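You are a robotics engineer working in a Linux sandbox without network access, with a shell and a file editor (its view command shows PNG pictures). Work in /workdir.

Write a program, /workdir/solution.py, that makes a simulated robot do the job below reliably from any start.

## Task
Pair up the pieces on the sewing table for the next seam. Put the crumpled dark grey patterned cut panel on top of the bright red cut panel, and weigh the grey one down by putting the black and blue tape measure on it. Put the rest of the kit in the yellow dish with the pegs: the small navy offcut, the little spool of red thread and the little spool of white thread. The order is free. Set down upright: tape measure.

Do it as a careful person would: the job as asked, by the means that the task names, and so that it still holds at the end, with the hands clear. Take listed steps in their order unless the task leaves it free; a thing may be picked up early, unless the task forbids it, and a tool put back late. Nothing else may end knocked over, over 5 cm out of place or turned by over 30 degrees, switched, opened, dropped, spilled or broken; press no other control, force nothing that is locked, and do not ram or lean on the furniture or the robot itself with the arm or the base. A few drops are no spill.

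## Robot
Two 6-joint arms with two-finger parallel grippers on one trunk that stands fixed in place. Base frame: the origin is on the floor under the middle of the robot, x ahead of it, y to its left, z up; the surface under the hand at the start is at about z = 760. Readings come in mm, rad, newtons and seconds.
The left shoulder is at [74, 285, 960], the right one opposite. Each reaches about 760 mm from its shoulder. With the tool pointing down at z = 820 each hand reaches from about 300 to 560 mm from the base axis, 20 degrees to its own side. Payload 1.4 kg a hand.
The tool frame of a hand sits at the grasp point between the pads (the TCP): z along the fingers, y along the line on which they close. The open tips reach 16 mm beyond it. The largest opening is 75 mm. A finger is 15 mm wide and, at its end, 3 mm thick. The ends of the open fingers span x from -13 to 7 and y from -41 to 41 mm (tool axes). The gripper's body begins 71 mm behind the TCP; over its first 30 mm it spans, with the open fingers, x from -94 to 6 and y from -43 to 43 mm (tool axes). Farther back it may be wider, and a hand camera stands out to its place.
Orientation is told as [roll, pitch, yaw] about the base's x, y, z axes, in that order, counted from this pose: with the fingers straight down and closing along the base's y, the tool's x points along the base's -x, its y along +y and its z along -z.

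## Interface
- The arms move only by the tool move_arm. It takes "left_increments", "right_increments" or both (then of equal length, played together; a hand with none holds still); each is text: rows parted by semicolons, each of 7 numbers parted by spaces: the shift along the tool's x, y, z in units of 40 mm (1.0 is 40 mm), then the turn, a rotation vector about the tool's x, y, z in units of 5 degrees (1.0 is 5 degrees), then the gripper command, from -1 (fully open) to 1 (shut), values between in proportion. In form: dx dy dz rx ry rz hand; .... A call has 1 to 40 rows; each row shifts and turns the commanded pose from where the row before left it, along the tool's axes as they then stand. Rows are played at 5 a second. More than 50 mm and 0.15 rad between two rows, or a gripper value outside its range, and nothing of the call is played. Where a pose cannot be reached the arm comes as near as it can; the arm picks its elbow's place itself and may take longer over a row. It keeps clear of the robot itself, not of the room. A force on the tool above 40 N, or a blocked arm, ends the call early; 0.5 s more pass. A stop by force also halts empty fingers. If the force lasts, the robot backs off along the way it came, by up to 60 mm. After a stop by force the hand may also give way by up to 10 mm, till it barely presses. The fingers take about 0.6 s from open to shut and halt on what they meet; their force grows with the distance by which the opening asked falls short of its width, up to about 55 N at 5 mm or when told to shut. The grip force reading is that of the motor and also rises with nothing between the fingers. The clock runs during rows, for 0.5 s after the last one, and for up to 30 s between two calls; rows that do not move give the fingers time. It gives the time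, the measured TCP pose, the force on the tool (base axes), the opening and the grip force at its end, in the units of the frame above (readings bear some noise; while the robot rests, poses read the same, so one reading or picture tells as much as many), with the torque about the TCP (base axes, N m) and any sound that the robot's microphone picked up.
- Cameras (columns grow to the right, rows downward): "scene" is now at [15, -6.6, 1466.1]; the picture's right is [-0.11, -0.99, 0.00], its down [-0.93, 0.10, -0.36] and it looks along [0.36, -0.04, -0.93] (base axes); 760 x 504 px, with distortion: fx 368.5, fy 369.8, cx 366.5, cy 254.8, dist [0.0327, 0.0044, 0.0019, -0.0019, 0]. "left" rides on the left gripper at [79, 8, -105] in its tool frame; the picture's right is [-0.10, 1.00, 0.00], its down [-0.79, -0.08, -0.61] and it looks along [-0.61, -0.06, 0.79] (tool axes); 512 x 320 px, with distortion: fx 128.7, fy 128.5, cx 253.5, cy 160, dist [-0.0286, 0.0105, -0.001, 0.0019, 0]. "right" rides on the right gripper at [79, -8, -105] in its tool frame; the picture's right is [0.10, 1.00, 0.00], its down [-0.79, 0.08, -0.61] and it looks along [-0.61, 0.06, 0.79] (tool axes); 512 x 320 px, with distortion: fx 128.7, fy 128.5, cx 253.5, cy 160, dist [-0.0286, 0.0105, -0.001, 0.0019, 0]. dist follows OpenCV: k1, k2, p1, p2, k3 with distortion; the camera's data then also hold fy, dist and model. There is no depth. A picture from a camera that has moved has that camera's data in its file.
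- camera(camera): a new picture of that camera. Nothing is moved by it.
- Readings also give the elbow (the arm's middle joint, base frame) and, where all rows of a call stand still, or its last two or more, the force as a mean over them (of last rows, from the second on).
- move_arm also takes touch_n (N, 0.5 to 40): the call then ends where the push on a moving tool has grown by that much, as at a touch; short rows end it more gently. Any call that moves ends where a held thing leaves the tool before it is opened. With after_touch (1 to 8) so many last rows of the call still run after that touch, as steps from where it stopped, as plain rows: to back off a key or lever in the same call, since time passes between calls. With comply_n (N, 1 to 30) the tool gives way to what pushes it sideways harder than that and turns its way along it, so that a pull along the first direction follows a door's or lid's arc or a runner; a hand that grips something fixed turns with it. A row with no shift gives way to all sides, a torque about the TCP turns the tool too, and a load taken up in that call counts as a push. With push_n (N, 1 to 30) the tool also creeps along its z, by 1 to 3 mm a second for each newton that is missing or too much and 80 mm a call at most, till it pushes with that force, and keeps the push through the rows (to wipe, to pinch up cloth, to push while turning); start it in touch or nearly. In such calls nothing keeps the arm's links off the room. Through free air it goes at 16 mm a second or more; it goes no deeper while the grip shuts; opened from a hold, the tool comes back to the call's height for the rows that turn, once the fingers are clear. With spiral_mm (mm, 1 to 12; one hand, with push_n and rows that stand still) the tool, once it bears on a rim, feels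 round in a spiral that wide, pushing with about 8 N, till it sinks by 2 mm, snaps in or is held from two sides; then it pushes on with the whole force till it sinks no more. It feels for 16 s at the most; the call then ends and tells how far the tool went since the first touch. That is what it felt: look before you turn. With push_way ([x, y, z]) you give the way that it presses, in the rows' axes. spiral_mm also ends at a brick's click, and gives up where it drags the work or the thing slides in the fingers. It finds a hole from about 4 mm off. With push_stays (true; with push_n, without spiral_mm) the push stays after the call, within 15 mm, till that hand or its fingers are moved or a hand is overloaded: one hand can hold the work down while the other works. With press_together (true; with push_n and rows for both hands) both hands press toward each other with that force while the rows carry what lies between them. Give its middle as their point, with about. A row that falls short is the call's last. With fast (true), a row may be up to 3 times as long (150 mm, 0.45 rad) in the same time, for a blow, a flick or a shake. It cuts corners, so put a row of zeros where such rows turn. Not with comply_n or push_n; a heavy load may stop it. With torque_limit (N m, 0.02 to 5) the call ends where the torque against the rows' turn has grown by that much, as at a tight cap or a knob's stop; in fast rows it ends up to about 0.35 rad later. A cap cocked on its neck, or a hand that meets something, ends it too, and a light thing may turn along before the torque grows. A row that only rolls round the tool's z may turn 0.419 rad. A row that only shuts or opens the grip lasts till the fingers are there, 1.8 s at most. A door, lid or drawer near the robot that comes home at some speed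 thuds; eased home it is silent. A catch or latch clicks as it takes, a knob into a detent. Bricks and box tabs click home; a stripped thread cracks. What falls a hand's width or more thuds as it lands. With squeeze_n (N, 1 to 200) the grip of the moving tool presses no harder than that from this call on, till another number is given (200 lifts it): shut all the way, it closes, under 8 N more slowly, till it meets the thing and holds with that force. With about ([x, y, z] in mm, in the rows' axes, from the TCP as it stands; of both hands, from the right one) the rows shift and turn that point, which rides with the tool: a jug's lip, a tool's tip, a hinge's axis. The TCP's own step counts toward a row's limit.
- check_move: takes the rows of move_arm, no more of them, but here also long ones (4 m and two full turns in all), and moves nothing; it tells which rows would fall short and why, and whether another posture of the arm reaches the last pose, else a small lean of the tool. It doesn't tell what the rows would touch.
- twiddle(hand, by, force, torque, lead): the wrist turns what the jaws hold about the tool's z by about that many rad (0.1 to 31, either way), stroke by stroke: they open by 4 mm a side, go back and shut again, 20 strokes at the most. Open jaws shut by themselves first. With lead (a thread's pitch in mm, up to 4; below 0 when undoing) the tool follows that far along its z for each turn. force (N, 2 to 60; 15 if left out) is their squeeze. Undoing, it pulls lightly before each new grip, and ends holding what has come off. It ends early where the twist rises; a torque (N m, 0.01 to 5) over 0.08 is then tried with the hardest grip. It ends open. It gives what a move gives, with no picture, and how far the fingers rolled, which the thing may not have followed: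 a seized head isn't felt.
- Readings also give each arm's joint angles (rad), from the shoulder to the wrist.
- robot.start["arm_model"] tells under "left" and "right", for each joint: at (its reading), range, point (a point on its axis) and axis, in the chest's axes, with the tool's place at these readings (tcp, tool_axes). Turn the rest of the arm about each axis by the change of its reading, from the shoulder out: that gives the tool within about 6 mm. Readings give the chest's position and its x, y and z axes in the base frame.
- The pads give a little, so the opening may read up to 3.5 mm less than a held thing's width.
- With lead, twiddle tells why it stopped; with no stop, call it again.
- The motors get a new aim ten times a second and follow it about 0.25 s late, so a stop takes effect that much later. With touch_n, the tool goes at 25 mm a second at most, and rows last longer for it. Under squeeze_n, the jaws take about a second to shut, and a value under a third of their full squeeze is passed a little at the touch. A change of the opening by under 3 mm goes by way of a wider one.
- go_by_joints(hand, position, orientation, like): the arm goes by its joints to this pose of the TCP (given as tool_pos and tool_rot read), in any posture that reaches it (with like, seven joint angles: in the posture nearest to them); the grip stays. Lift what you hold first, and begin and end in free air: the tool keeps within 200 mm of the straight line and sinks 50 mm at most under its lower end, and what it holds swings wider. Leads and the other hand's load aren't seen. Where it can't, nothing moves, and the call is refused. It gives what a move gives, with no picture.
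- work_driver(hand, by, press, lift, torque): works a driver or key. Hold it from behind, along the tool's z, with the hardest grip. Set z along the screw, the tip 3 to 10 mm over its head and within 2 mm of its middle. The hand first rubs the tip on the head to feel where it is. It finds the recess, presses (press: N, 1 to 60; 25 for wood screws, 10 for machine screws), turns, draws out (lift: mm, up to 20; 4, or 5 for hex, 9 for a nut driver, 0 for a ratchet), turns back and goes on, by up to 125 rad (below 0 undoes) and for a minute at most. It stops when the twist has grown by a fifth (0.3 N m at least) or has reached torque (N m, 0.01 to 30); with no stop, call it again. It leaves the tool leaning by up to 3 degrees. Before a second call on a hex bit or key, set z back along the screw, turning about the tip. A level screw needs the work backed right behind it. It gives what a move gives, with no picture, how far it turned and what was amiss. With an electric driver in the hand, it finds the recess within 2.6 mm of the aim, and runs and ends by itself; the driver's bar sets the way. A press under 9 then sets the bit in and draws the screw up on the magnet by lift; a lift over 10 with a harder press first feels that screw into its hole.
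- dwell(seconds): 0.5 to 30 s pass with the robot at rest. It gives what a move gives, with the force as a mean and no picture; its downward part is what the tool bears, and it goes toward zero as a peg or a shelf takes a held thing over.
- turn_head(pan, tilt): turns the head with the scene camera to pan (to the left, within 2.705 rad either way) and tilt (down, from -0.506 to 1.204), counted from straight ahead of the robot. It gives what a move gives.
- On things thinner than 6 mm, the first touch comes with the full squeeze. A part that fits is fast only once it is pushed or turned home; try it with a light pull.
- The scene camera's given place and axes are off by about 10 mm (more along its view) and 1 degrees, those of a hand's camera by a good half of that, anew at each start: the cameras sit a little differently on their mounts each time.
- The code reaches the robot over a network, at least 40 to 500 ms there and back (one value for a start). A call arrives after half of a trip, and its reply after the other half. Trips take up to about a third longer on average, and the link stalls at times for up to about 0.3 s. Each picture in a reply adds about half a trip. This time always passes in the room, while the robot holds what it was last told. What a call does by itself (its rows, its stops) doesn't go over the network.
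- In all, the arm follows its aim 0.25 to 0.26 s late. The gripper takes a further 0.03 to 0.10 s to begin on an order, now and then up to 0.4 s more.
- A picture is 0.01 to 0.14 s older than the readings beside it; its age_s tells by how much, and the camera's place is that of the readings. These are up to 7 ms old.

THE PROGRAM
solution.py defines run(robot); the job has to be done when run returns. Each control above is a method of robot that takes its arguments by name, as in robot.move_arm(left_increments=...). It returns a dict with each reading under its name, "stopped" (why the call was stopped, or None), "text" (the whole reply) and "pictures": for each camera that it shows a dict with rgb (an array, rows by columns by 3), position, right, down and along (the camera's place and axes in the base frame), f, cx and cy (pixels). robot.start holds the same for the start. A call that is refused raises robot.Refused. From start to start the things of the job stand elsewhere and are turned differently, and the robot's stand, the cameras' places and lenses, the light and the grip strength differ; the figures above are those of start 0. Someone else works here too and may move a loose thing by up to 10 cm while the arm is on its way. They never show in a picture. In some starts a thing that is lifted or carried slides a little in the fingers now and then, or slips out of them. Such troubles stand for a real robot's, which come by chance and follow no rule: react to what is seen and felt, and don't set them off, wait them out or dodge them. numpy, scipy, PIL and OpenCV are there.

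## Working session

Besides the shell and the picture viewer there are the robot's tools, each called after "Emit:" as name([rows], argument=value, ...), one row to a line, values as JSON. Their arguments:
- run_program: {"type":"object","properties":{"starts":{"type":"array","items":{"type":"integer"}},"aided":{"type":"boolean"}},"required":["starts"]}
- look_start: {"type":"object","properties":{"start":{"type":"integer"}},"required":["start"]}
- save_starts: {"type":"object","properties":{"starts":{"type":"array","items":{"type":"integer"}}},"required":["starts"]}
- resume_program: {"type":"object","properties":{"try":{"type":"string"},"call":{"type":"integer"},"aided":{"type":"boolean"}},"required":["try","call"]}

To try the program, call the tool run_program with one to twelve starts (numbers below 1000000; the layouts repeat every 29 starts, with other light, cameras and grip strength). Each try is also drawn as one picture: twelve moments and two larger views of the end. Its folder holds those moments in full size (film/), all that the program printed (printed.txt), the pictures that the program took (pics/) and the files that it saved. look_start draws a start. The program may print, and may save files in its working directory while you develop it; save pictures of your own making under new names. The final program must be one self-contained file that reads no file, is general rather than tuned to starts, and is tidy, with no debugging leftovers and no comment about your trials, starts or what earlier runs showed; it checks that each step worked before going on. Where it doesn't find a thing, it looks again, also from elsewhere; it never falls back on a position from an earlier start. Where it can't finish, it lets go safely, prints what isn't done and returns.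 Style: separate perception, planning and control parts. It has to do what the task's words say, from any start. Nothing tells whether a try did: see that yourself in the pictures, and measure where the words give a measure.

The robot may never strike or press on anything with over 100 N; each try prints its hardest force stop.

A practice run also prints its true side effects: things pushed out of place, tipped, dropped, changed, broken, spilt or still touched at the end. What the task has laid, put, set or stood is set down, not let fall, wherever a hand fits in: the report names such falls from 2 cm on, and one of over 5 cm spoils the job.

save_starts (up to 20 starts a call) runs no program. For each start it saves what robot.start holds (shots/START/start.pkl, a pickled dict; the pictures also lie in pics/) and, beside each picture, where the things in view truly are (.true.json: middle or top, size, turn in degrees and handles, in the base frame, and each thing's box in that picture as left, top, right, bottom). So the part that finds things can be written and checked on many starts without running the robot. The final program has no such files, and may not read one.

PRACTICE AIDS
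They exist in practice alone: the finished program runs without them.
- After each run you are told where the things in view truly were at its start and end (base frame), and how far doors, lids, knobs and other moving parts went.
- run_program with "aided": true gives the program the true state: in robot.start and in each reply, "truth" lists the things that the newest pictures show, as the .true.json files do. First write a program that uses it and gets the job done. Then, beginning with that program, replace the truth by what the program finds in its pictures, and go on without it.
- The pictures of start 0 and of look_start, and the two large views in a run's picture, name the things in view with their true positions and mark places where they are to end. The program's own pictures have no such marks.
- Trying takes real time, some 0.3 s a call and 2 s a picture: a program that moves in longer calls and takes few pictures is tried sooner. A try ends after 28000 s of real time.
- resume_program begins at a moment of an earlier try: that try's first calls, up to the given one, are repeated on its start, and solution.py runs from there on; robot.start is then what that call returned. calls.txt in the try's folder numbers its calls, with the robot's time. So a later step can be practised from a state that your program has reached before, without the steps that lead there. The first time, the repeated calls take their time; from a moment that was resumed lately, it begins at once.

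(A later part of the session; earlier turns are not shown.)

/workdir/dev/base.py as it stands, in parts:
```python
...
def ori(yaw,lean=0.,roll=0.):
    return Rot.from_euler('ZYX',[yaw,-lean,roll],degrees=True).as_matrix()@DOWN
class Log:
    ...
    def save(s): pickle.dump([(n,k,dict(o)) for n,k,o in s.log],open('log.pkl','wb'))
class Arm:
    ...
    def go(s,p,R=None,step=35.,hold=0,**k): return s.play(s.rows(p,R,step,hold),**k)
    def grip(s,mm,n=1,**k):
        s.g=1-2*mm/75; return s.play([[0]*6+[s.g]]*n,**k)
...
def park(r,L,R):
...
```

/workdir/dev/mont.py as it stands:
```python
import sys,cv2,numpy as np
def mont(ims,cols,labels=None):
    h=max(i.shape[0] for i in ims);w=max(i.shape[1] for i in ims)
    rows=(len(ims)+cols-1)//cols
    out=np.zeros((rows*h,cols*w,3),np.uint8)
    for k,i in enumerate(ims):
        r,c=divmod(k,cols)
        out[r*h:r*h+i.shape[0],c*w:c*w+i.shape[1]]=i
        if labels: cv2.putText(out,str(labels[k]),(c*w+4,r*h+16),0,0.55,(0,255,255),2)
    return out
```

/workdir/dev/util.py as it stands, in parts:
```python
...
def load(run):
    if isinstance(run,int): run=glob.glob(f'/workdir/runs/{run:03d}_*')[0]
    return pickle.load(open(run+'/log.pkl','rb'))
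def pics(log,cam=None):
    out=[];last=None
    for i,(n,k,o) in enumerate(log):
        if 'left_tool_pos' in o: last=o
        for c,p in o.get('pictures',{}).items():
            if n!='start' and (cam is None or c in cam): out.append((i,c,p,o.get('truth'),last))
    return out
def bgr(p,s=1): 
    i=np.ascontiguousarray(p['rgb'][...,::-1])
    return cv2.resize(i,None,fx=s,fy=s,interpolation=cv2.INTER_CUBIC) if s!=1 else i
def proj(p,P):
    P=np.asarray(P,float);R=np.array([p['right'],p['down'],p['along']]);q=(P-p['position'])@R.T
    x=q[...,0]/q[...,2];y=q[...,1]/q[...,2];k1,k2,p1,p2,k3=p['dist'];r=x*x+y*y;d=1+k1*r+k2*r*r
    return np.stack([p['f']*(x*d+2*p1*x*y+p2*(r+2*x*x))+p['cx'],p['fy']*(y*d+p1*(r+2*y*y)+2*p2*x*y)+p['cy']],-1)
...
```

View /workdir/view/a.png

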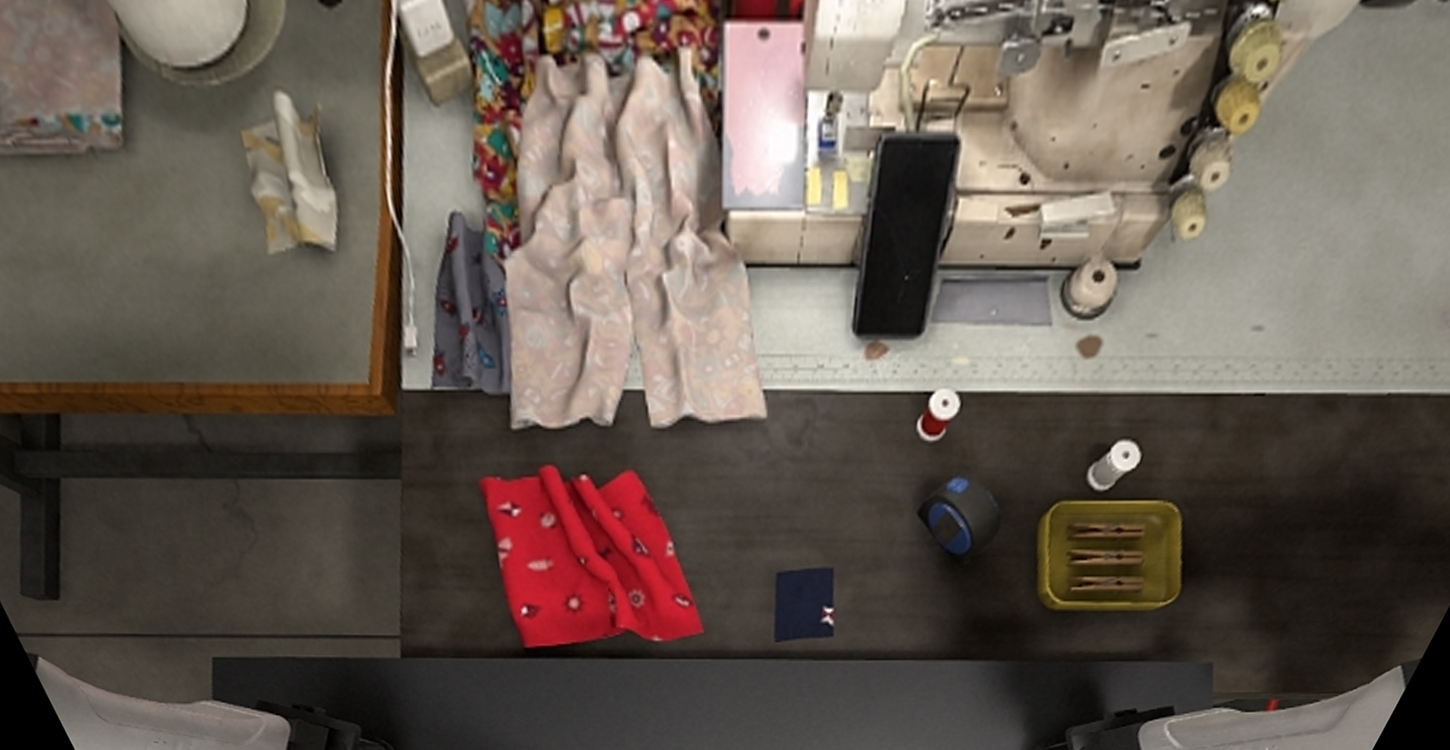

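View /workdir/view/b.png

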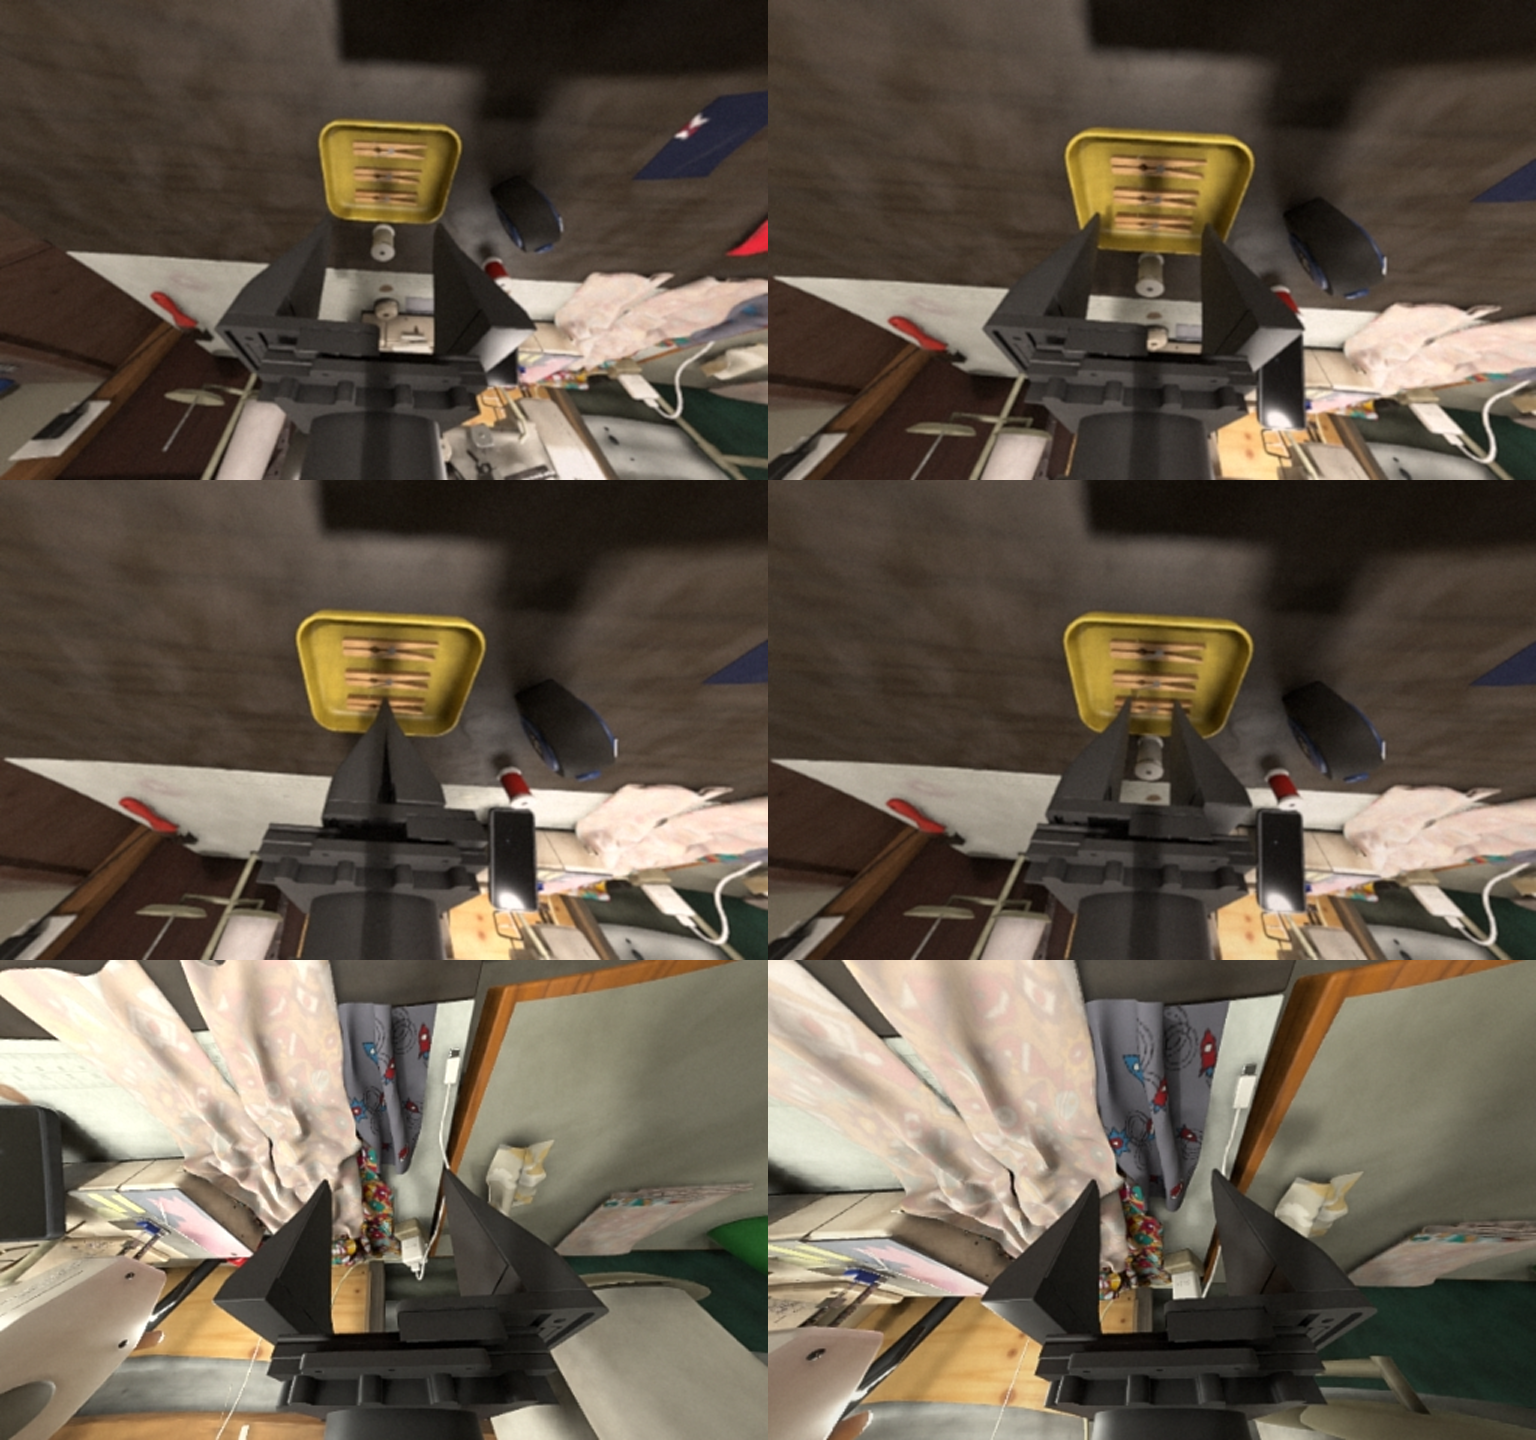

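```bash
cd /workdir; cat >> dev/util.py <<'E'
def overlay(p,truth,s=2):
    im=bgr(p,s)
    def pl(P,col=(0,255,0)):
        P=np.array(P,float)
        if (((P-p['position'])@p['along'])<20).any(): return
        u=(proj(p,P)+.5)*s-.5
        if np.abs(u).max()<5000: cv2.polylines(im,[np.int32(u*16)],True,col,1,cv2.LINE_AA,4)
    for t in truth:
        if 'own_corners' in t: pl(t['own_corners'])
        elif 'size' in t and t['tilt']<15:
            a,b,h=np.array(t['size'])/2;R=Rot.from_euler('z',t['yaw'],degrees=True).as_matrix()
            pts=[[a*np.cos(x),a*np.sin(x),h] for x in np.linspace(0,6.28,16)] if 'spool' in t['name'] else [[a,b,h],[-a,b,h],[-a,-b,h],[a,-b,h]]
            pl(np.array(pts)@R.T+t['centre'])
            if 'tape' in t['name'] or 'spool' in t['name']: pl((np.array(pts)*[1,1,-1])@R.T+t['centre'],(255,255,0))
    return im
E
python3 -c "
from dev.util import *
L=load(4);P=pics(L);T=P[0][3]+P[7][3]
print(P[2][2].keys(),L[11][2].keys())
cv2.imwrite('view/b.png',mont([overlay(P[k][2],T,3)[100:700,400:1150] for k in (2,3,7,8)],2))
"
```

```text
dict_keys(['position', 'right', 'down', 'along', 'f', 'cx', 'cy', 'fy', 'dist', 'model', 'age_s', 'rgb']) dict_keys(['stopped', 'text', 'taken', 'truth', 'pictures'])
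```

View /workdir/view/b.png

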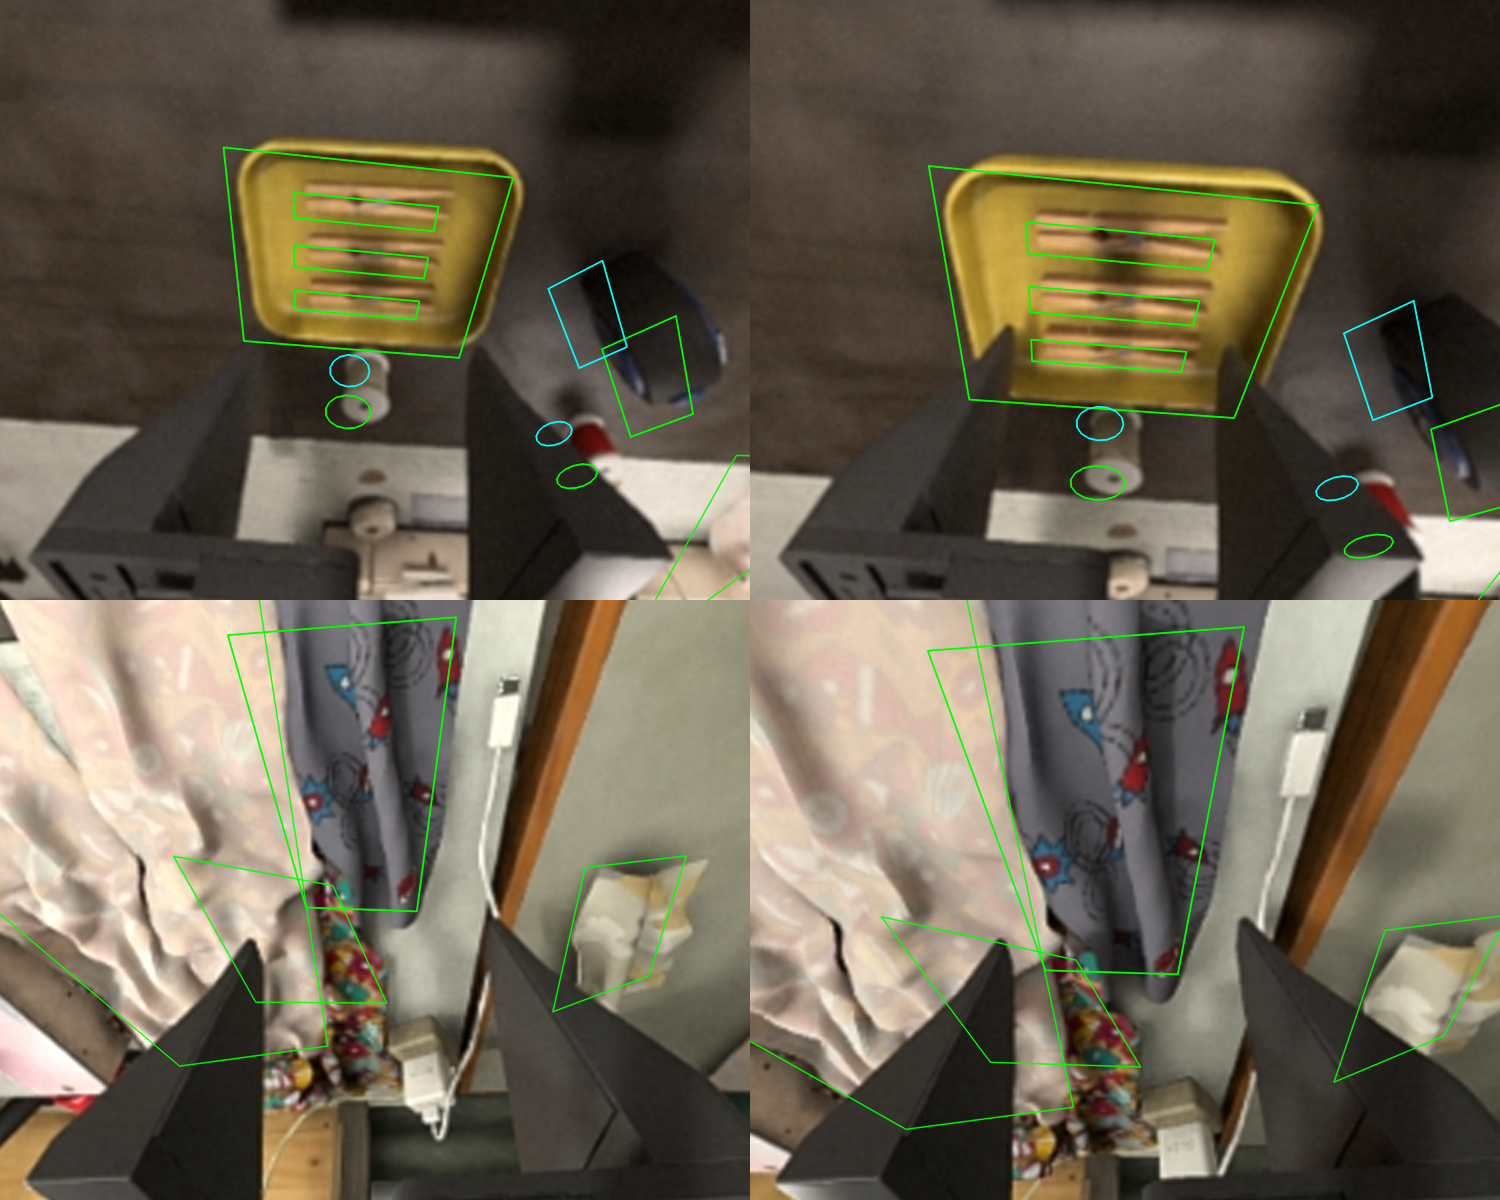

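```bash
cd /workdir; cat >> dev/base.py <<'E'
def truth(r,cam='scene',show=()):
    o=r.camera(camera=cam); T={}
    for t in o['truth']:
        T.setdefault(t['name'],[]).append(t)
        if any(s in t['name'] for s in show): print('   T',t['name'],t['centre'],t.get('own_corners',''),t.get('top_z',''),t.get('lies_open',''),t.get('tilt',''),t.get('yaw',''))
    return T
E
cat > dev/e2.py <<'E'
def run(robot):
    r=Log(robot)
    try:
        L=Arm(r,'left');R=Arm(r,'right')
        o=park(r,L,R)
        o=r.turn_head(pan=0,tilt=1.05)
        T=truth(r)
        L.go([320,330,950],ori(0))
        c=np.array(T['grey cut panel'][0]['centre']); red=np.array(T['red cut panel'][0]['centre'])
        g=np.array([c[0]-45,c[1]+12,760])
        L.g=1-2*45/75
        L.go(g+[0,0,70],ori(0,15)); truth(r,'left')
        for z in (40,28,22,18,14,10):
            L.go(g+[0,0,z],step=8,hold=2)
        truth(r,'left')
        L.grip(0); truth(r,'left',['grey','shorts'])
        L.go(g+[-20,10,50],step=10); truth(r,'left',['grey','shorts'])
        L.go(g+[-80,10,100],step=10); truth(r,'scene',['grey','shorts','small'])
        L.go(g+[-130,-40,190],step=15); truth(r,'scene',['grey','shorts','small']); truth(r,'left')
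        L.go([red[0]+60,red[1]+20,950],step=15); truth(r,'scene',['grey','red c'])
        L.go([red[0]+30,red[1]+20,870],step=15); truth(r,'scene',['grey','red c'])
        L.go([red[0]-35,red[1]+20,795],ori(0,0),step=10); truth(r,'scene',['grey','red c']); truth(r,'left')
        L.grip(45); L.go(L.p+[20,0,120],step=15); truth(r,'left',['grey','red c'])
        park(r,L,R); truth(r,'scene',['grey','red c'])
    finally: r.save()
E
cat dev/base.py dev/e2.py > solution.py
```

```text
(no output)
```

Emit:
run_program(starts=[1], aided=true)

```text
start 1: the program ran to its end; ended at 46 s after 34 calls; force stops 0; side effects: none; picture: runs/005_start1/film.png
truly, at the start (base frame, mm): grey cut panel middle [582.0, 181.0, 769.0], its own corners [[505.0, 232.0, 760.0], [500.0, 130.0, 760.0], [653.0, 134.0, 760.0], [665.0, 215.0, 761.0]], 59% lying open; red cut panel middle [332.0, 80.0, 770.0], its own corners [[247.0, 133.0, 760.0], [263.0, -43.0, 760.0], [423.0, 29.0, 761.0], [416.0, 162.0, 760.0]], 55% lying open; tape measure middle [459.0, -171.0, 793.0], turned -79.0 degrees; navy offcut middle [290.0, -143.0, 762.0], its own corners [[252.0, -114.0, 760.0], [258.0, -173.0, 762.0], [327.0, -173.0, 760.0], [321.0, -115.0, 767.0]], 100% lying open; peg dish middle [296.0, -280.0, 772.0], turned -90.0 degrees; thread spool middle [478.0, -340.0, 781.0], turned -19.0 degrees; thread spool middle [497.0, -285.0, 781.0], turned 131.0 degrees; clothes peg middle [322.0, -280.0, 769.0], turned -90.0 degrees; clothes peg middle [296.0, -280.0, 769.0], turned -90.0 degrees; clothes peg middle [270.0, -280.0, 769.0], turned -90.0 degrees; left needle tension knob middle [608.0, -403.0, 1031.0], turned to 90.0 degrees (shut 0.0, open 180.0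); phone middle [605.0, -224.0, 818.0], turned 90.0 degrees; middle needle tension knob middle [608.0, -425.0, 979.0], turned to 90.0 degrees (shut 0.0, open 180.0); right needle tension knob middle [614.0, -445.0, 936.0], turned to 90.0 degrees (shut 0.0, open 180.0); oil filler lid middle [686.0, -285.0, 1058.0], turned to -0.0 degrees (shut 0.0, open 110.0); looper cover door middle [626.0, -346.0, 812.0], turned to -0.0 degrees (shut 0.0, open 80.0)
truly, at the end (base frame, mm): grey cut panel middle [344.0, 104.0, 774.0], its own corners [[256.0, 129.0, 779.0], [302.0, 61.0, 779.0], [428.0, 131.0, 762.0], [415.0, 130.0, 774.0]], 37% lying open; red cut panel middle [332.0, 79.0, 769.0], its own corners [[246.0, 132.0, 760.0], [264.0, -46.0, 760.0], [423.0, 29.0, 760.0], [416.0, 162.0, 760.0]], 57% lying open; tape measure middle [459.0, -171.0, 793.0], turned -79.0 degrees; navy offcut middle [290.0, -143.0, 762.0], its own corners [[252.0, -114.0, 760.0], [258.0, -173.0, 762.0], [327.0, -173.0, 760.0], [321.0, -115.0, 767.0]], 100% lying open; peg dish middle [296.0, -280.0, 772.0], turned -90.0 degrees; thread spool middle [478.0, -340.0, 781.0], turned -19.0 degrees; thread spool middle [497.0, -285.0, 781.0], turned 131.0 degrees; clothes peg middle [270.0, -280.0, 769.0], turned -90.0 degrees; clothes peg middle [296.0, -280.0, 769.0], turned -90.0 degrees; clothes peg middle [322.0, -280.0, 769.0], turned -90.0 degrees; motor switch middle [205.0, -682.0, 670.0], turned to -0.0 degrees (shut 0.0, open 44.0); lamp switch middle [205.0, -738.0, 680.0], turned to 44.0 degrees (shut 0.0, open 44.0)
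truly, parts that move: left needle tension knob turns from 0 (shut) to 180 (open) degrees: 90 at the start, 90 to 90 on the way, 90 at the end; middle needle tension knob turns from 0 (shut) to 180 (open) degrees: 90 at the start, 90 to 90 on the way, 90 at the end; right needle tension knob turns from 0 (shut) to 180 (open) degrees: 90 at the start, 90 to 90 on the way, 90 at the end; oil filler lid turns from 0 (shut) to 110 (open) degrees: -0 at the start, -0 to -0 on the way, -0 at the end; looper cover door turns from 0 (shut) to 80 (open) degrees: -0 at the start, -0 to -0 on the way, -0 at the end; motor switch turns from 0 (shut) to 44 (open) degrees: -0 at the start, -0 to -0 on the way, -0 at the end; lamp switch turns from 0 (shut) to 44 (open) degrees: 44 at the start, 44 to 44 on the way, 44 at the end
], [468.0, 167.0, 851.0]] 953.0 0.21  
   T pair of shorts [640.0, 36.0, 773.0] [[461.0, 149.0, 762.0], [476.0, -105.0, 763.0], [810.0, -28.0, 792.0], [812.0, 124.0, 778.0]] 801.0 0.68  
   T small printed cut panel [685.0, 109.0, 767.0] [[605.0, 180.0, 763.0], [602.0, 56.0, 760.0], [755.0, 64.0, 761.0], [759.0, 186.0, 774.0]] 782.0 0.64  
31.7 left cmd [392. 100. 950.] err [0.4 1.7 1.8] [-0.1 -0.2 -0.1] F [-4.8  3.7 -2.9] w 2.1 50.3 
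   T grey cut panel [418.0, 104.0, 909.0] [[373.0, 131.0, 954.0], [350.0, 88.0, 883.0], [454.0, 120.0, 831.0], [456.0, 114.0, 862.0]] 962.0 0.22  
   T red cut panel [332.0, 80.0, 770.0] [[247.0, 133.0, 760.0], [263.0, -43.0, 760.0], [423.0, 29.0, 761.0], [416.0, 162.0, 760.0]] 794.0 0.55  
33.8 left cmd [362. 100. 870.] err [ 0.4  0.9 -1.6] [ 0.3  0.6 -0.1] F [ 4.2 -1.   1.1] w 2.1 49.6 
   T grey cut panel [391.0, 107.0, 826.0] [[344.0, 131.0, 871.0], [320.0, 87.0, 800.0], [431.0, 121.0, 763.0], [438.0, 120.0, 782.0]] 879.0 0.23  
   T red cut panel [333.0, 79.0, 770.0] [[247.0, 133.0, 760.0], [263.0, -43.0, 760.0], [423.0, 29.0, 761.0], [416.0, 162.0, 760.0]] 794.0 0.55  
36.8 left cmd [297. 100. 795.] err [3.7 1.4 4.6] [-0.2 -0.8 -0.1] F [-0.6  0.8  2. ] w 2.1 50.4 
   T grey cut panel [346.0, 107.0, 777.0] [[286.0, 133.0, 806.0], [301.0, 67.0, 780.0], [427.0, 131.0, 762.0], [413.0, 130.0, 775.0]] 814.0 0.31  
   T red cut panel [332.0, 79.0, 769.0] [[246.0, 132.0, 760.0], [264.0, -46.0, 760.0], [423.0, 29.0, 760.0], [416.0, 162.0, 760.0]] 793.0 0.57  
38.5 left cmd [297. 100. 795.] err [2.8 1.2 3.4] [-0.2 -0.4 -0.1] F [ 0.1 -0.7  0.9] w 45.1 0.0 
41.0 left cmd [317. 100. 915.] err [-2.7  0.9 -5.5] [0.7 0.7 0.1] F [-3.8  2.8 -3.3] w 45.1 0.1 
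   T grey cut panel [344.0, 104.0, 774.0] [[256.0, 129.0, 779.0], [302.0, 61.0, 779.0], [428.0, 131.0, 762.0], [415.0, 130.0, 774.0]] 798.0 0.37  
   T red cut panel [332.0, 79.0, 769.0] [[246.0, 132.0, 760.0], [264.0, -46.0, 760.0], [423.0, 29.0, 760.0], [416.0, 162.0, 760.0]] 793.0 0.57  
46.0 left cmd [108.2 514.7 980. ] err [ 0.5 -0.1 -2.9] [-0.1  0.2  0.1] F [-0.4 -2.5 -2.6] w 45.1 0.0 
46.0 right cmd [ 108.2 -514.7  980. ] err [ 0.   1.7 -0.3] [ 0.5  0.2 -0.1] F [ 1.1 -1.4  0. ] w 74.9 0.1 
   T grey cut panel [344.0, 104.0, 774.0] [[256.0, 129.0, 779.0], [302.0, 61.0, 779.0], [428.0, 131.0, 762.0], [415.0, 130.0, 774.0]] 798.0 0.37  
   T red cut panel [332.0, 79.0, 769.0] [[246.0, 132.0, 760.0], [264.0, -46.0, 760.0], [423.0, 29.0, 760.0], [416.0, 162.0, 760.0]] 793.0 0.57
```

```bash
cd /workdir; head -24 runs/005_start1/printed.txt | cut -c1-170; cat >> dev/util.py <<'E'
def crop(p,c,half=(110,80),s=3):
    u=proj(p,c);x=int(np.clip(u[0]-half[0],0,p['rgb'].shape[1]-2*half[0]));y=int(np.clip(u[1]-half[1],0,p['rgb'].shape[0]-2*half[1]))
    return cv2.resize(bgr(p)[y:y+2*half[1],x:x+2*half[0]],None,fx=s,fy=s,interpolation=cv2.INTER_CUBIC)
def sheet(run,c,sel=None,cols=4,name='a'):
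    P=pics(load(run));
    if sel is not None: P=[P[i] for i in sel] if not isinstance(sel,slice) else P[sel]
    cv2.imwrite(f'/workdir/view/{name}.png',mont([crop(p,c,(95,80),2) if k=='scene' else cv2.resize(bgr(p)[:230,118:391],(380,320),interpolation=cv2.INTER_CUBIC) for i,k,p,*_ in P],cols,[x[0] for x in P]))
E
python3 -c "
from dev.util import *
sheet(5,[450,100,760])"
```

```text
4.7 left cmd [108.2 514.7 980. ] err [-1.4  0.2  0.9] [ 0.4  0.4 -0.1] F [2.8 3.7 1.5] w 74.9 0.1 
4.7 right cmd [ 108.2 -514.7  980. ] err [0.1 1.  0.1] [ 0.5  0.2 -0.1] F [ 2.5 -5.3  2. ] w 74.9 0.1 
9.2 left cmd [320. 330. 950.] err [-3.8 -0.9 -0.6] [-0.   0.1  0.5] F [-5.2  0.5 -1.2] w 74.9 0.0 
11.8 left cmd [537. 193. 830.] err [0.1 2.4 3.6] [-0.2 -0.1 -0.2] F [0.2 0.4 0.6] w 45.1 0.0 
13.9 left cmd [537. 193. 800.] err [1.8 1.  7.2] [-0.3 -0.5 -0. ] F [0.5 0.5 2.7] w 45.1 0.1 
15.4 left cmd [537. 193. 788.] err [2.9 0.5 6.5] [-0.2 -0.6  0. ] F [1.2 0.5 1.4] w 45.1 0.0 
16.7 left cmd [537. 193. 782.] err [2.9 0.7 7.7] [-0.2 -0.7  0.1] F [-0.3  0.2  1.5] w 45.1 0.1 
17.9 left cmd [537. 193. 778.] err [3.  0.6 7.1] [-0.2 -0.6  0.1] F [0.5 0.5 1.8] w 45.1 0.0 
19.2 left cmd [537. 193. 774.] err [2.4 0.8 6.2] [-0.2 -0.3  0.1] F [-1.3  0.3  0.9] w 45.1 0.2 
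20.5 left cmd [537. 193. 770.] err [3.  0.7 8.4] [-0.2 -0.6  0.1] F [-1.8  0.6  2.3] w 45.1 0.0 
22.6 left cmd [537. 193. 770.] err [4.9 0.4 8.4] [-0.2 -1.   0.1] F [-2.5  1.7  2.4] w 2.1 50.4 
   T grey cut panel [582.0, 188.0, 768.0] [[516.0, 223.0, 769.0], [502.0, 141.0, 760.0], [653.0, 134.0, 760.0], [656.0, 246.0, 760.0]] 790.0 0.57  
   T pair of shorts [640.0, 36.0, 773.0] [[462.0, 150.0, 762.0], [476.0, -105.0, 763.0], [810.0, -28.0, 792.0], [812.0, 124.0, 778.0]] 801.0 0.67  
24.6 left cmd [517. 203. 810.] err [ 1.1 -0.9 -4.5] [0.2 0.1 0.2] F [ 6.6 -2.6 -2.4] w 2.1 49.8 
   T grey cut panel [560.0, 199.0, 781.0] [[496.0, 228.0, 807.0], [496.0, 145.0, 760.0], [638.0, 148.0, 760.0], [627.0, 248.0, 760.0]] 816.0 0.54  
   T pair of shorts [640.0, 36.0, 773.0] [[462.0, 149.0, 762.0], [476.0, -105.0, 763.0], [810.0, -28.0, 792.0], [812.0, 124.0, 778.0]] 801.0 0.68  
27.1 left cmd [457. 203. 860.] err [ 2.2  0.  -3.1] [ 0.1  0.2 -0.1] F [ 3.1  0.  -1.9] w 2.1 49.8 
   T grey cut panel [487.0, 204.0, 815.0] [[440.0, 233.0, 859.0], [416.0, 189.0, 789.0], [523.0, 185.0, 761.0], [538.0, 215.0, 772.0]] 868.0 0.24  
   T small printed cut panel [685.0, 109.0, 767.0] [[605.0, 180.0, 763.0], [602.0, 56.0, 760.0], [755.0, 64.0, 761.0], [759.0, 186.0, 774.0]] 782.0 0.64  
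   T pair of shorts [640.0, 36.0, 773.0] [[461.0, 149.0, 762.0], [476.0, -105.0, 763.0], [810.0, -28.0, 792.0], [812.0, 124.0, 778.0]] 801.0 0.68  
29.7 left cmd [407. 153. 950.] err [-1.5  1.3 -7.6] [ 0.4  0.9 -0.2] F [ 1.5  0.6 -1.5] w 2.1 50.0 
   T grey cut panel [430.0, 156.0, 899.0] [[386.0, 183.0, 945.0], [362.0, 140.0, 875.0], [466.0, 172.0, 820.0], [468.0, 167.0, 851.0]] 953.0 0.21  
   T pair of shorts [640.0, 36.0, 773.0] [[461.0, 149.0, 762.0], [476.0, -105.0, 763.0], [810.0, -28.0, 792.0], [812.0, 124.0, 778.0]] 801.0 0.68  
   T small printed cut panel [685.0, 109.0, 767.0] [[605.0, 180.0, 763.0], [602.0, 56.0, 760.0], [755.0, 64.0, 761.0], [759.0, 186.0, 774.0]] 782.0 0.64  
```

View /workdir/view/a.png

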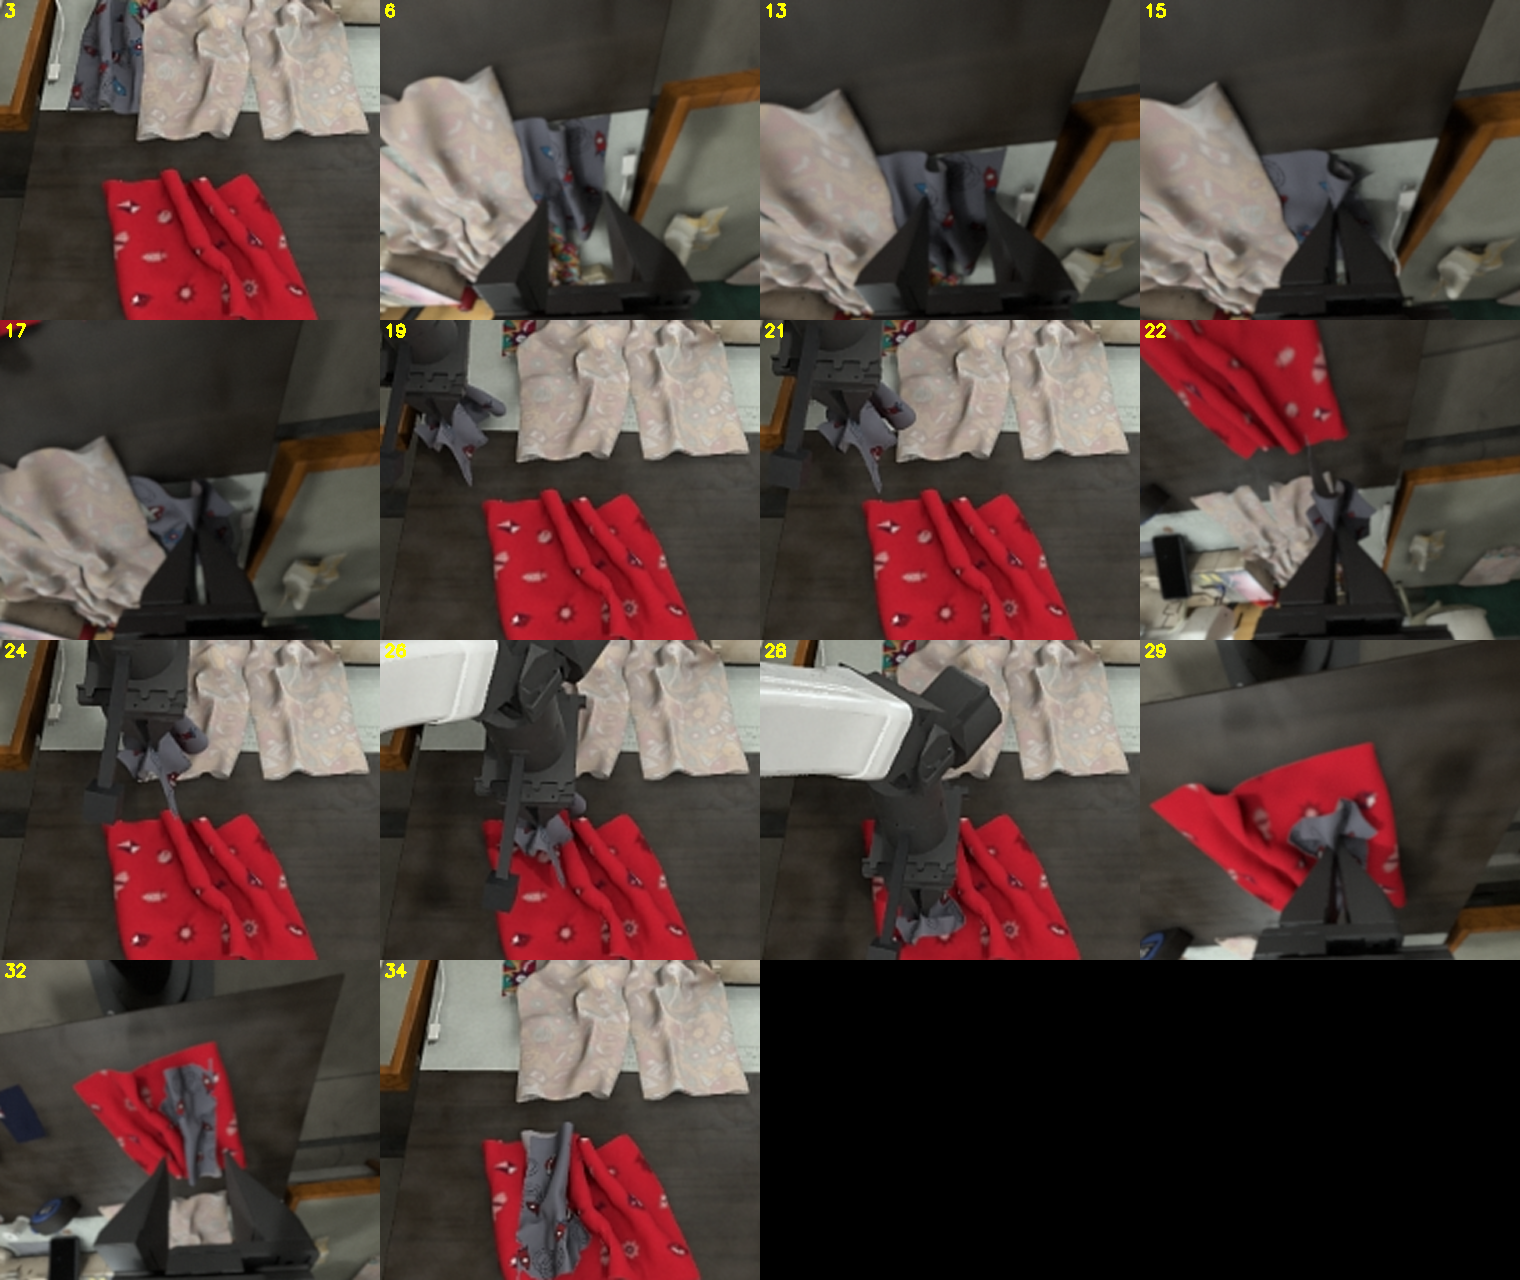

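```bash
cd /workdir; tail -3 runs/005_start1/calls.txt; cat > dev/e3.py <<'E'
def run(robot):
    r=Log(robot)
    try:
        L=Arm(r,'left');R=Arm(r,'right')
        R.p=np.array([108.2,-514.7,980]);R.R=ori(-np.degrees(1.35))
        L.p=np.array([108.2,514.7,980]);L.R=ori(np.degrees(1.35))
        t0=time.time()
        T=truth(r)
        R.go([300,-350,950],ori(0))
        c=np.array(T['tape measure'][0]['centre']); g=np.array(T['grey cut panel'][0]['centre'])
        R.go(c+[0,0,90],ori(101)); truth(r,'right')
        R.go(c+[0,0,0],step=12); truth(r,'right')
        R.grip(0,squeeze_n=200); truth(r,'right',['tape'])
        R.go(c+[0,0,110],step=15); truth(r,'right',['tape'])
        R.go([g[0],g[1],890],ori(90)); truth(r,'right',['tape'])
        for z in (830,815,805,798,792,786):
            R.go([g[0],g[1],z],step=8,hold=2)
        truth(r,'right',['tape'])
        R.grip(45); truth(r,'right',['tape'])
        R.grip(75); R.go(R.p+[0,0,110],step=12); truth(r,'right',['tape','grey'])
        print('real',time.time()-t0)
        c=np.array(T['navy offcut'][0]['centre']);d=np.array(T['peg dish'][0]['centre'])
        R.go([c[0],c[1],890],ori(0)); R.g=1-2*40/75
        R.go([c[0],c[1],810],step=20); truth(r,'right')
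        for z in (780,772,764,756):
            R.go([c[0],c[1],z],step=8,hold=2)
        truth(r,'right')
        R.grip(0); truth(r,'right',['navy'])
        R.go([c[0],c[1],870],step=15); truth(r,'right',['navy'])
        R.go([d[0],d[1]+20,860]); R.go([d[0],d[1]+20,797],step=10); truth(r,'right',['navy'])
        R.grip(35); R.go(R.p+[0,0,90],step=12); truth(r,'right',['navy','peg'])
        print('real',time.time()-t0)
        for s,off in zip(T['thread spool'],([13,-20],[-13,15])):
            c=np.array(s['centre']); R.g=1-2*55/75
            R.go(c+[0,0,90],ori(0,10)); truth(r,'right')
            R.go(c+[0,0,3],step=12); truth(r,'right')
            R.grip(0,squeeze_n=25); R.go(c+[0,0,100],step=15); truth(r,'right',['spool'])
            R.go([d[0]+off[0],d[1]+off[1],870]); R.go([d[0]+off[0],d[1]+off[1],796],step=10,hold=2); truth(r,'right',['spool'])
            R.grip(42); R.go(R.p+[0,0,90],step=12); truth(r,'right',['spool','peg'])
        park(r,L,R); truth(r,'scene',['tape'])
        print('real',time.time()-t0)
    finally: r.save()
E
cat dev/base.py dev/e3.py > solution.py
```

```text
32 41.2 s camera
33 46.0 s move_arm
34 46.1 s camera
```

Emit:
resume_program(try="runs/005_start1", call=33, aided=true)

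```text
start 1: the program ran to its end; ended at 141 s after 70 calls; force stops 1, the hardest at 40 N; side effects: peg dish was pushed out of place; picture: runs/006_start1/film.png
truly, at the start (base frame, mm): grey cut panel middle [582.0, 181.0, 769.0], its own corners [[505.0, 232.0, 760.0], [500.0, 130.0, 760.0], [653.0, 134.0, 760.0], [665.0, 215.0, 761.0]], 59% lying open; red cut panel middle [332.0, 80.0, 770.0], its own corners [[247.0, 133.0, 760.0], [263.0, -43.0, 760.0], [423.0, 29.0, 761.0], [416.0, 162.0, 760.0]], 55% lying open; tape measure middle [459.0, -171.0, 793.0], turned -79.0 degrees; navy offcut middle [290.0, -143.0, 762.0], its own corners [[252.0, -114.0, 760.0], [258.0, -173.0, 762.0], [327.0, -173.0, 760.0], [321.0, -115.0, 767.0]], 100% lying open; peg dish middle [296.0, -280.0, 772.0], turned -90.0 degrees; thread spool middle [478.0, -340.0, 781.0], turned -19.0 degrees; thread spool middle [497.0, -285.0, 781.0], turned 131.0 degrees; clothes peg middle [322.0, -280.0, 769.0], turned -90.0 degrees; clothes peg middle [296.0, -280.0, 769.0], turned -90.0 degrees; clothes peg middle [270.0, -280.0, 769.0], turned -90.0 degrees; left needle tension knob middle [608.0, -403.0, 1031.0], turned to 90.0 degrees (shut 0.0, open 180.0); phone middle [605.0, -224.0, 818.0], turned 90.0 degrees; middle needle tension knob middle [608.0, -425.0, 979.0], turned to 90.0 degrees (shut 0.0, open 180.0); right needle tension knob middle [614.0, -445.0, 936.0], turned to 90.0 degrees (shut 0.0, open 180.0); oil filler lid middle [686.0, -285.0, 1058.0], turned to -0.0 degrees (shut 0.0, open 110.0); looper cover door middle [626.0, -346.0, 812.0], turned to -0.0 degrees (shut 0.0, open 80.0)
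truly, at the end (base frame, mm): grey cut panel middle [343.0, 105.0, 772.0], its own corners [[253.0, 129.0, 777.0], [305.0, 71.0, 786.0], [427.0, 132.0, 765.0], [414.0, 132.0, 774.0]], 39% lying open; red cut panel middle [333.0, 81.0, 768.0], its own corners [[245.0, 132.0, 760.0], [273.0, -45.0, 761.0], [422.0, 32.0, 760.0], [415.0, 163.0, 760.0]], 57% lying open; tape measure middle [363.0, 43.0, 795.0], turned -89.0 degrees; navy offcut middle [294.0, -141.0, 761.0], its own corners [[254.0, -116.0, 760.0], [265.0, -174.0, 763.0], [334.0, -167.0, 760.0], [322.0, -109.0, 765.0]], 100% lying open; peg dish middle [260.0, -393.0, 772.0], turned -154.0 degrees; thread spool middle [406.0, -291.0, 781.0], turned -15.0 degrees; thread spool middle [497.0, -285.0, 781.0], turned 131.0 degrees; motor switch middle [205.0, -682.0, 670.0], turned to -0.0 degrees (shut 0.0, open 44.0); lamp switch middle [205.0, -738.0, 680.0], turned to 44.0 degrees (shut 0.0, open 44.0)
truly, parts that move: left needle tension knob turns from 0 (shut) to 180 (open) degrees: 90 at the start, 89.8 to 91.2 on the way, 89.8 at the end; middle needle tension knob turns from 0 (shut) to 180 (open) degrees: 90 at the start, 90 to 90 on the way, 90 at the end; right needle tension knob turns from 0 (shut) to 180 (open) degrees: 90 at the start, 90 to 90 on the way, 90 at the end; oil filler lid turns from 0 (shut) to 110 (open) degrees: -0 at the start, -0 to -0 on the way, -0 at the end; looper cover door turns from 0 (shut) to 80 (open) degrees: -0 at the start, -0 to -0 on the way, -0 at the end; motor switch turns from 0 (shut) to 44 (open) degrees: -0 at the start, -0 to -0 on the way, -0 at the end; lamp switch turns from 0 (shut) to 44 (open) degrees: 44 at the start, 44 to 44 on the way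, 44 at the end; spreader tension knob turns from 0 (shut) to 180 (open) degrees: 90 at the start, 90 to 90 on the way, 90 at the end
6 -6.5  2.2] F [0.3 1.4 2.5] w 0.0 0.1 stopped in row 10 (right hand): the force on the tool passed its limit at 40 N (the readings are from after the stop); the commanded pose is now the measured one
   T thread spool [406.0, -291.0, 781.0]    0 -15.0
   T thread spool [497.0, -285.0, 781.0]    0 131.0
114.7 right cmd [ 309. -300.  796.] err [ 35.  -34.  -14.1] [-1.  -7.6  2.2] F [ 0.9 -0.2  1.1] w 42.3 0.0 
117.0 right cmd [ 309. -300.  886.] err [ 20.2 -32.7 -21.2] [-0.9 -6.9  2.2] F [-0.7  0.8 -2.7] w 42.3 0.1 
   T peg dish [266.0, -379.0, 772.0]    0 -150.0
   T thread spool [406.0, -291.0, 781.0]    0 -15.0
   T thread spool [497.0, -285.0, 781.0]    0 131.0
   T clothes peg [394.0, -208.0, 766.0]    90 -151.0
   T clothes peg [316.0, -157.0, 766.0]    180 123.0
   T clothes peg [351.0, -149.0, 765.0]    0 83.0
119.1 right cmd [ 497. -285.  871.] err [ 19.7 -27.4  10.9] [-0.6 -8.   2.3] F [-10.3  -0.8  -1.3] w 55.3 0.1 
121.6 right cmd [ 497. -285.  784.] err [ 34.5 -28.   17.3] [-0.6 -8.2  2.3] F [-2.  -0.2  1.8] w 55.3 0.0 
124.8 right cmd [ 497. -285.  784.] err [ 36.6 -28.6  16.6] [-0.9 -8.8  2. ] F [-4.9 -0.1  1.3] w 0.0 18.4 
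126.8 right cmd [ 497. -285.  881.] err [ 17.5 -26.9  -0.7] [-0.8 -6.3  2.2] F [ 0.4 -1.  -2.3] w 0.0 18.1 
   T thread spool [406.0, -291.0, 781.0]    0 -15.0
   T thread spool [497.0, -285.0, 781.0]    0 131.0
129.2 right cmd [ 283. -265.  870.] err [ 24.2 -33.4 -23.5] [-0.8 -7.2  2.3] F [ 6.8 -1.4  0.8] w 0.0 18.0 
131.9 right cmd [ 283. -265.  796.] err [ 35.1 -34.2 -16.7] [-0.8 -7.8  2.2] F [-1.4 -0.2  5.4] w 0.0 17.8 
   T thread spool [406.0, -291.0, 781.0]    0 -15.0
   T thread spool [497.0, -285.0, 781.0]    0 131.0
133.7 right cmd [ 283. -265.  796.] err [ 35.5 -48.5 -14.4] [-4.4 -7.9  1.3] F [-1.6 -3.3  2.8] w 42.0 0.0 
136.0 right cmd [ 283. -265.  886.] err [ 18.7 -35.6 -24. ] [-1.4 -6.8  2.2] F [ 1.3 -1.4 -3.2] w 42.3 0.1 
   T peg dish [260.0, -393.0, 772.0]    0 -154.0
   T thread spool [406.0, -291.0, 781.0]    0 -15.0
   T thread spool [497.0, -285.0, 781.0]    0 131.0
   T clothes peg [394.0, -208.0, 766.0]    90 -151.0
   T clothes peg [316.0, -157.0, 766.0]    180 123.0
   T clothes peg [351.0, -149.0, 765.0]    0 83.0
141.1 left cmd [108.2 514.7 980. ] err [ 0.5  1.2 -1.7] [0.4 0.1 0.2] F [ 0.7 -0.8  0.5] w 74.9 0.1 
141.1 right cmd [ 108.2 -514.7  980. ] err [ 18.8 -38.5 -39.1] [-1.3 -7.2  2.2] F [-0.1  5.7 -1.9] w 42.3 0.0 
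   T tape measure [363.0, 43.0, 795.0]    2 -89.0
real 214.38211297988892
```

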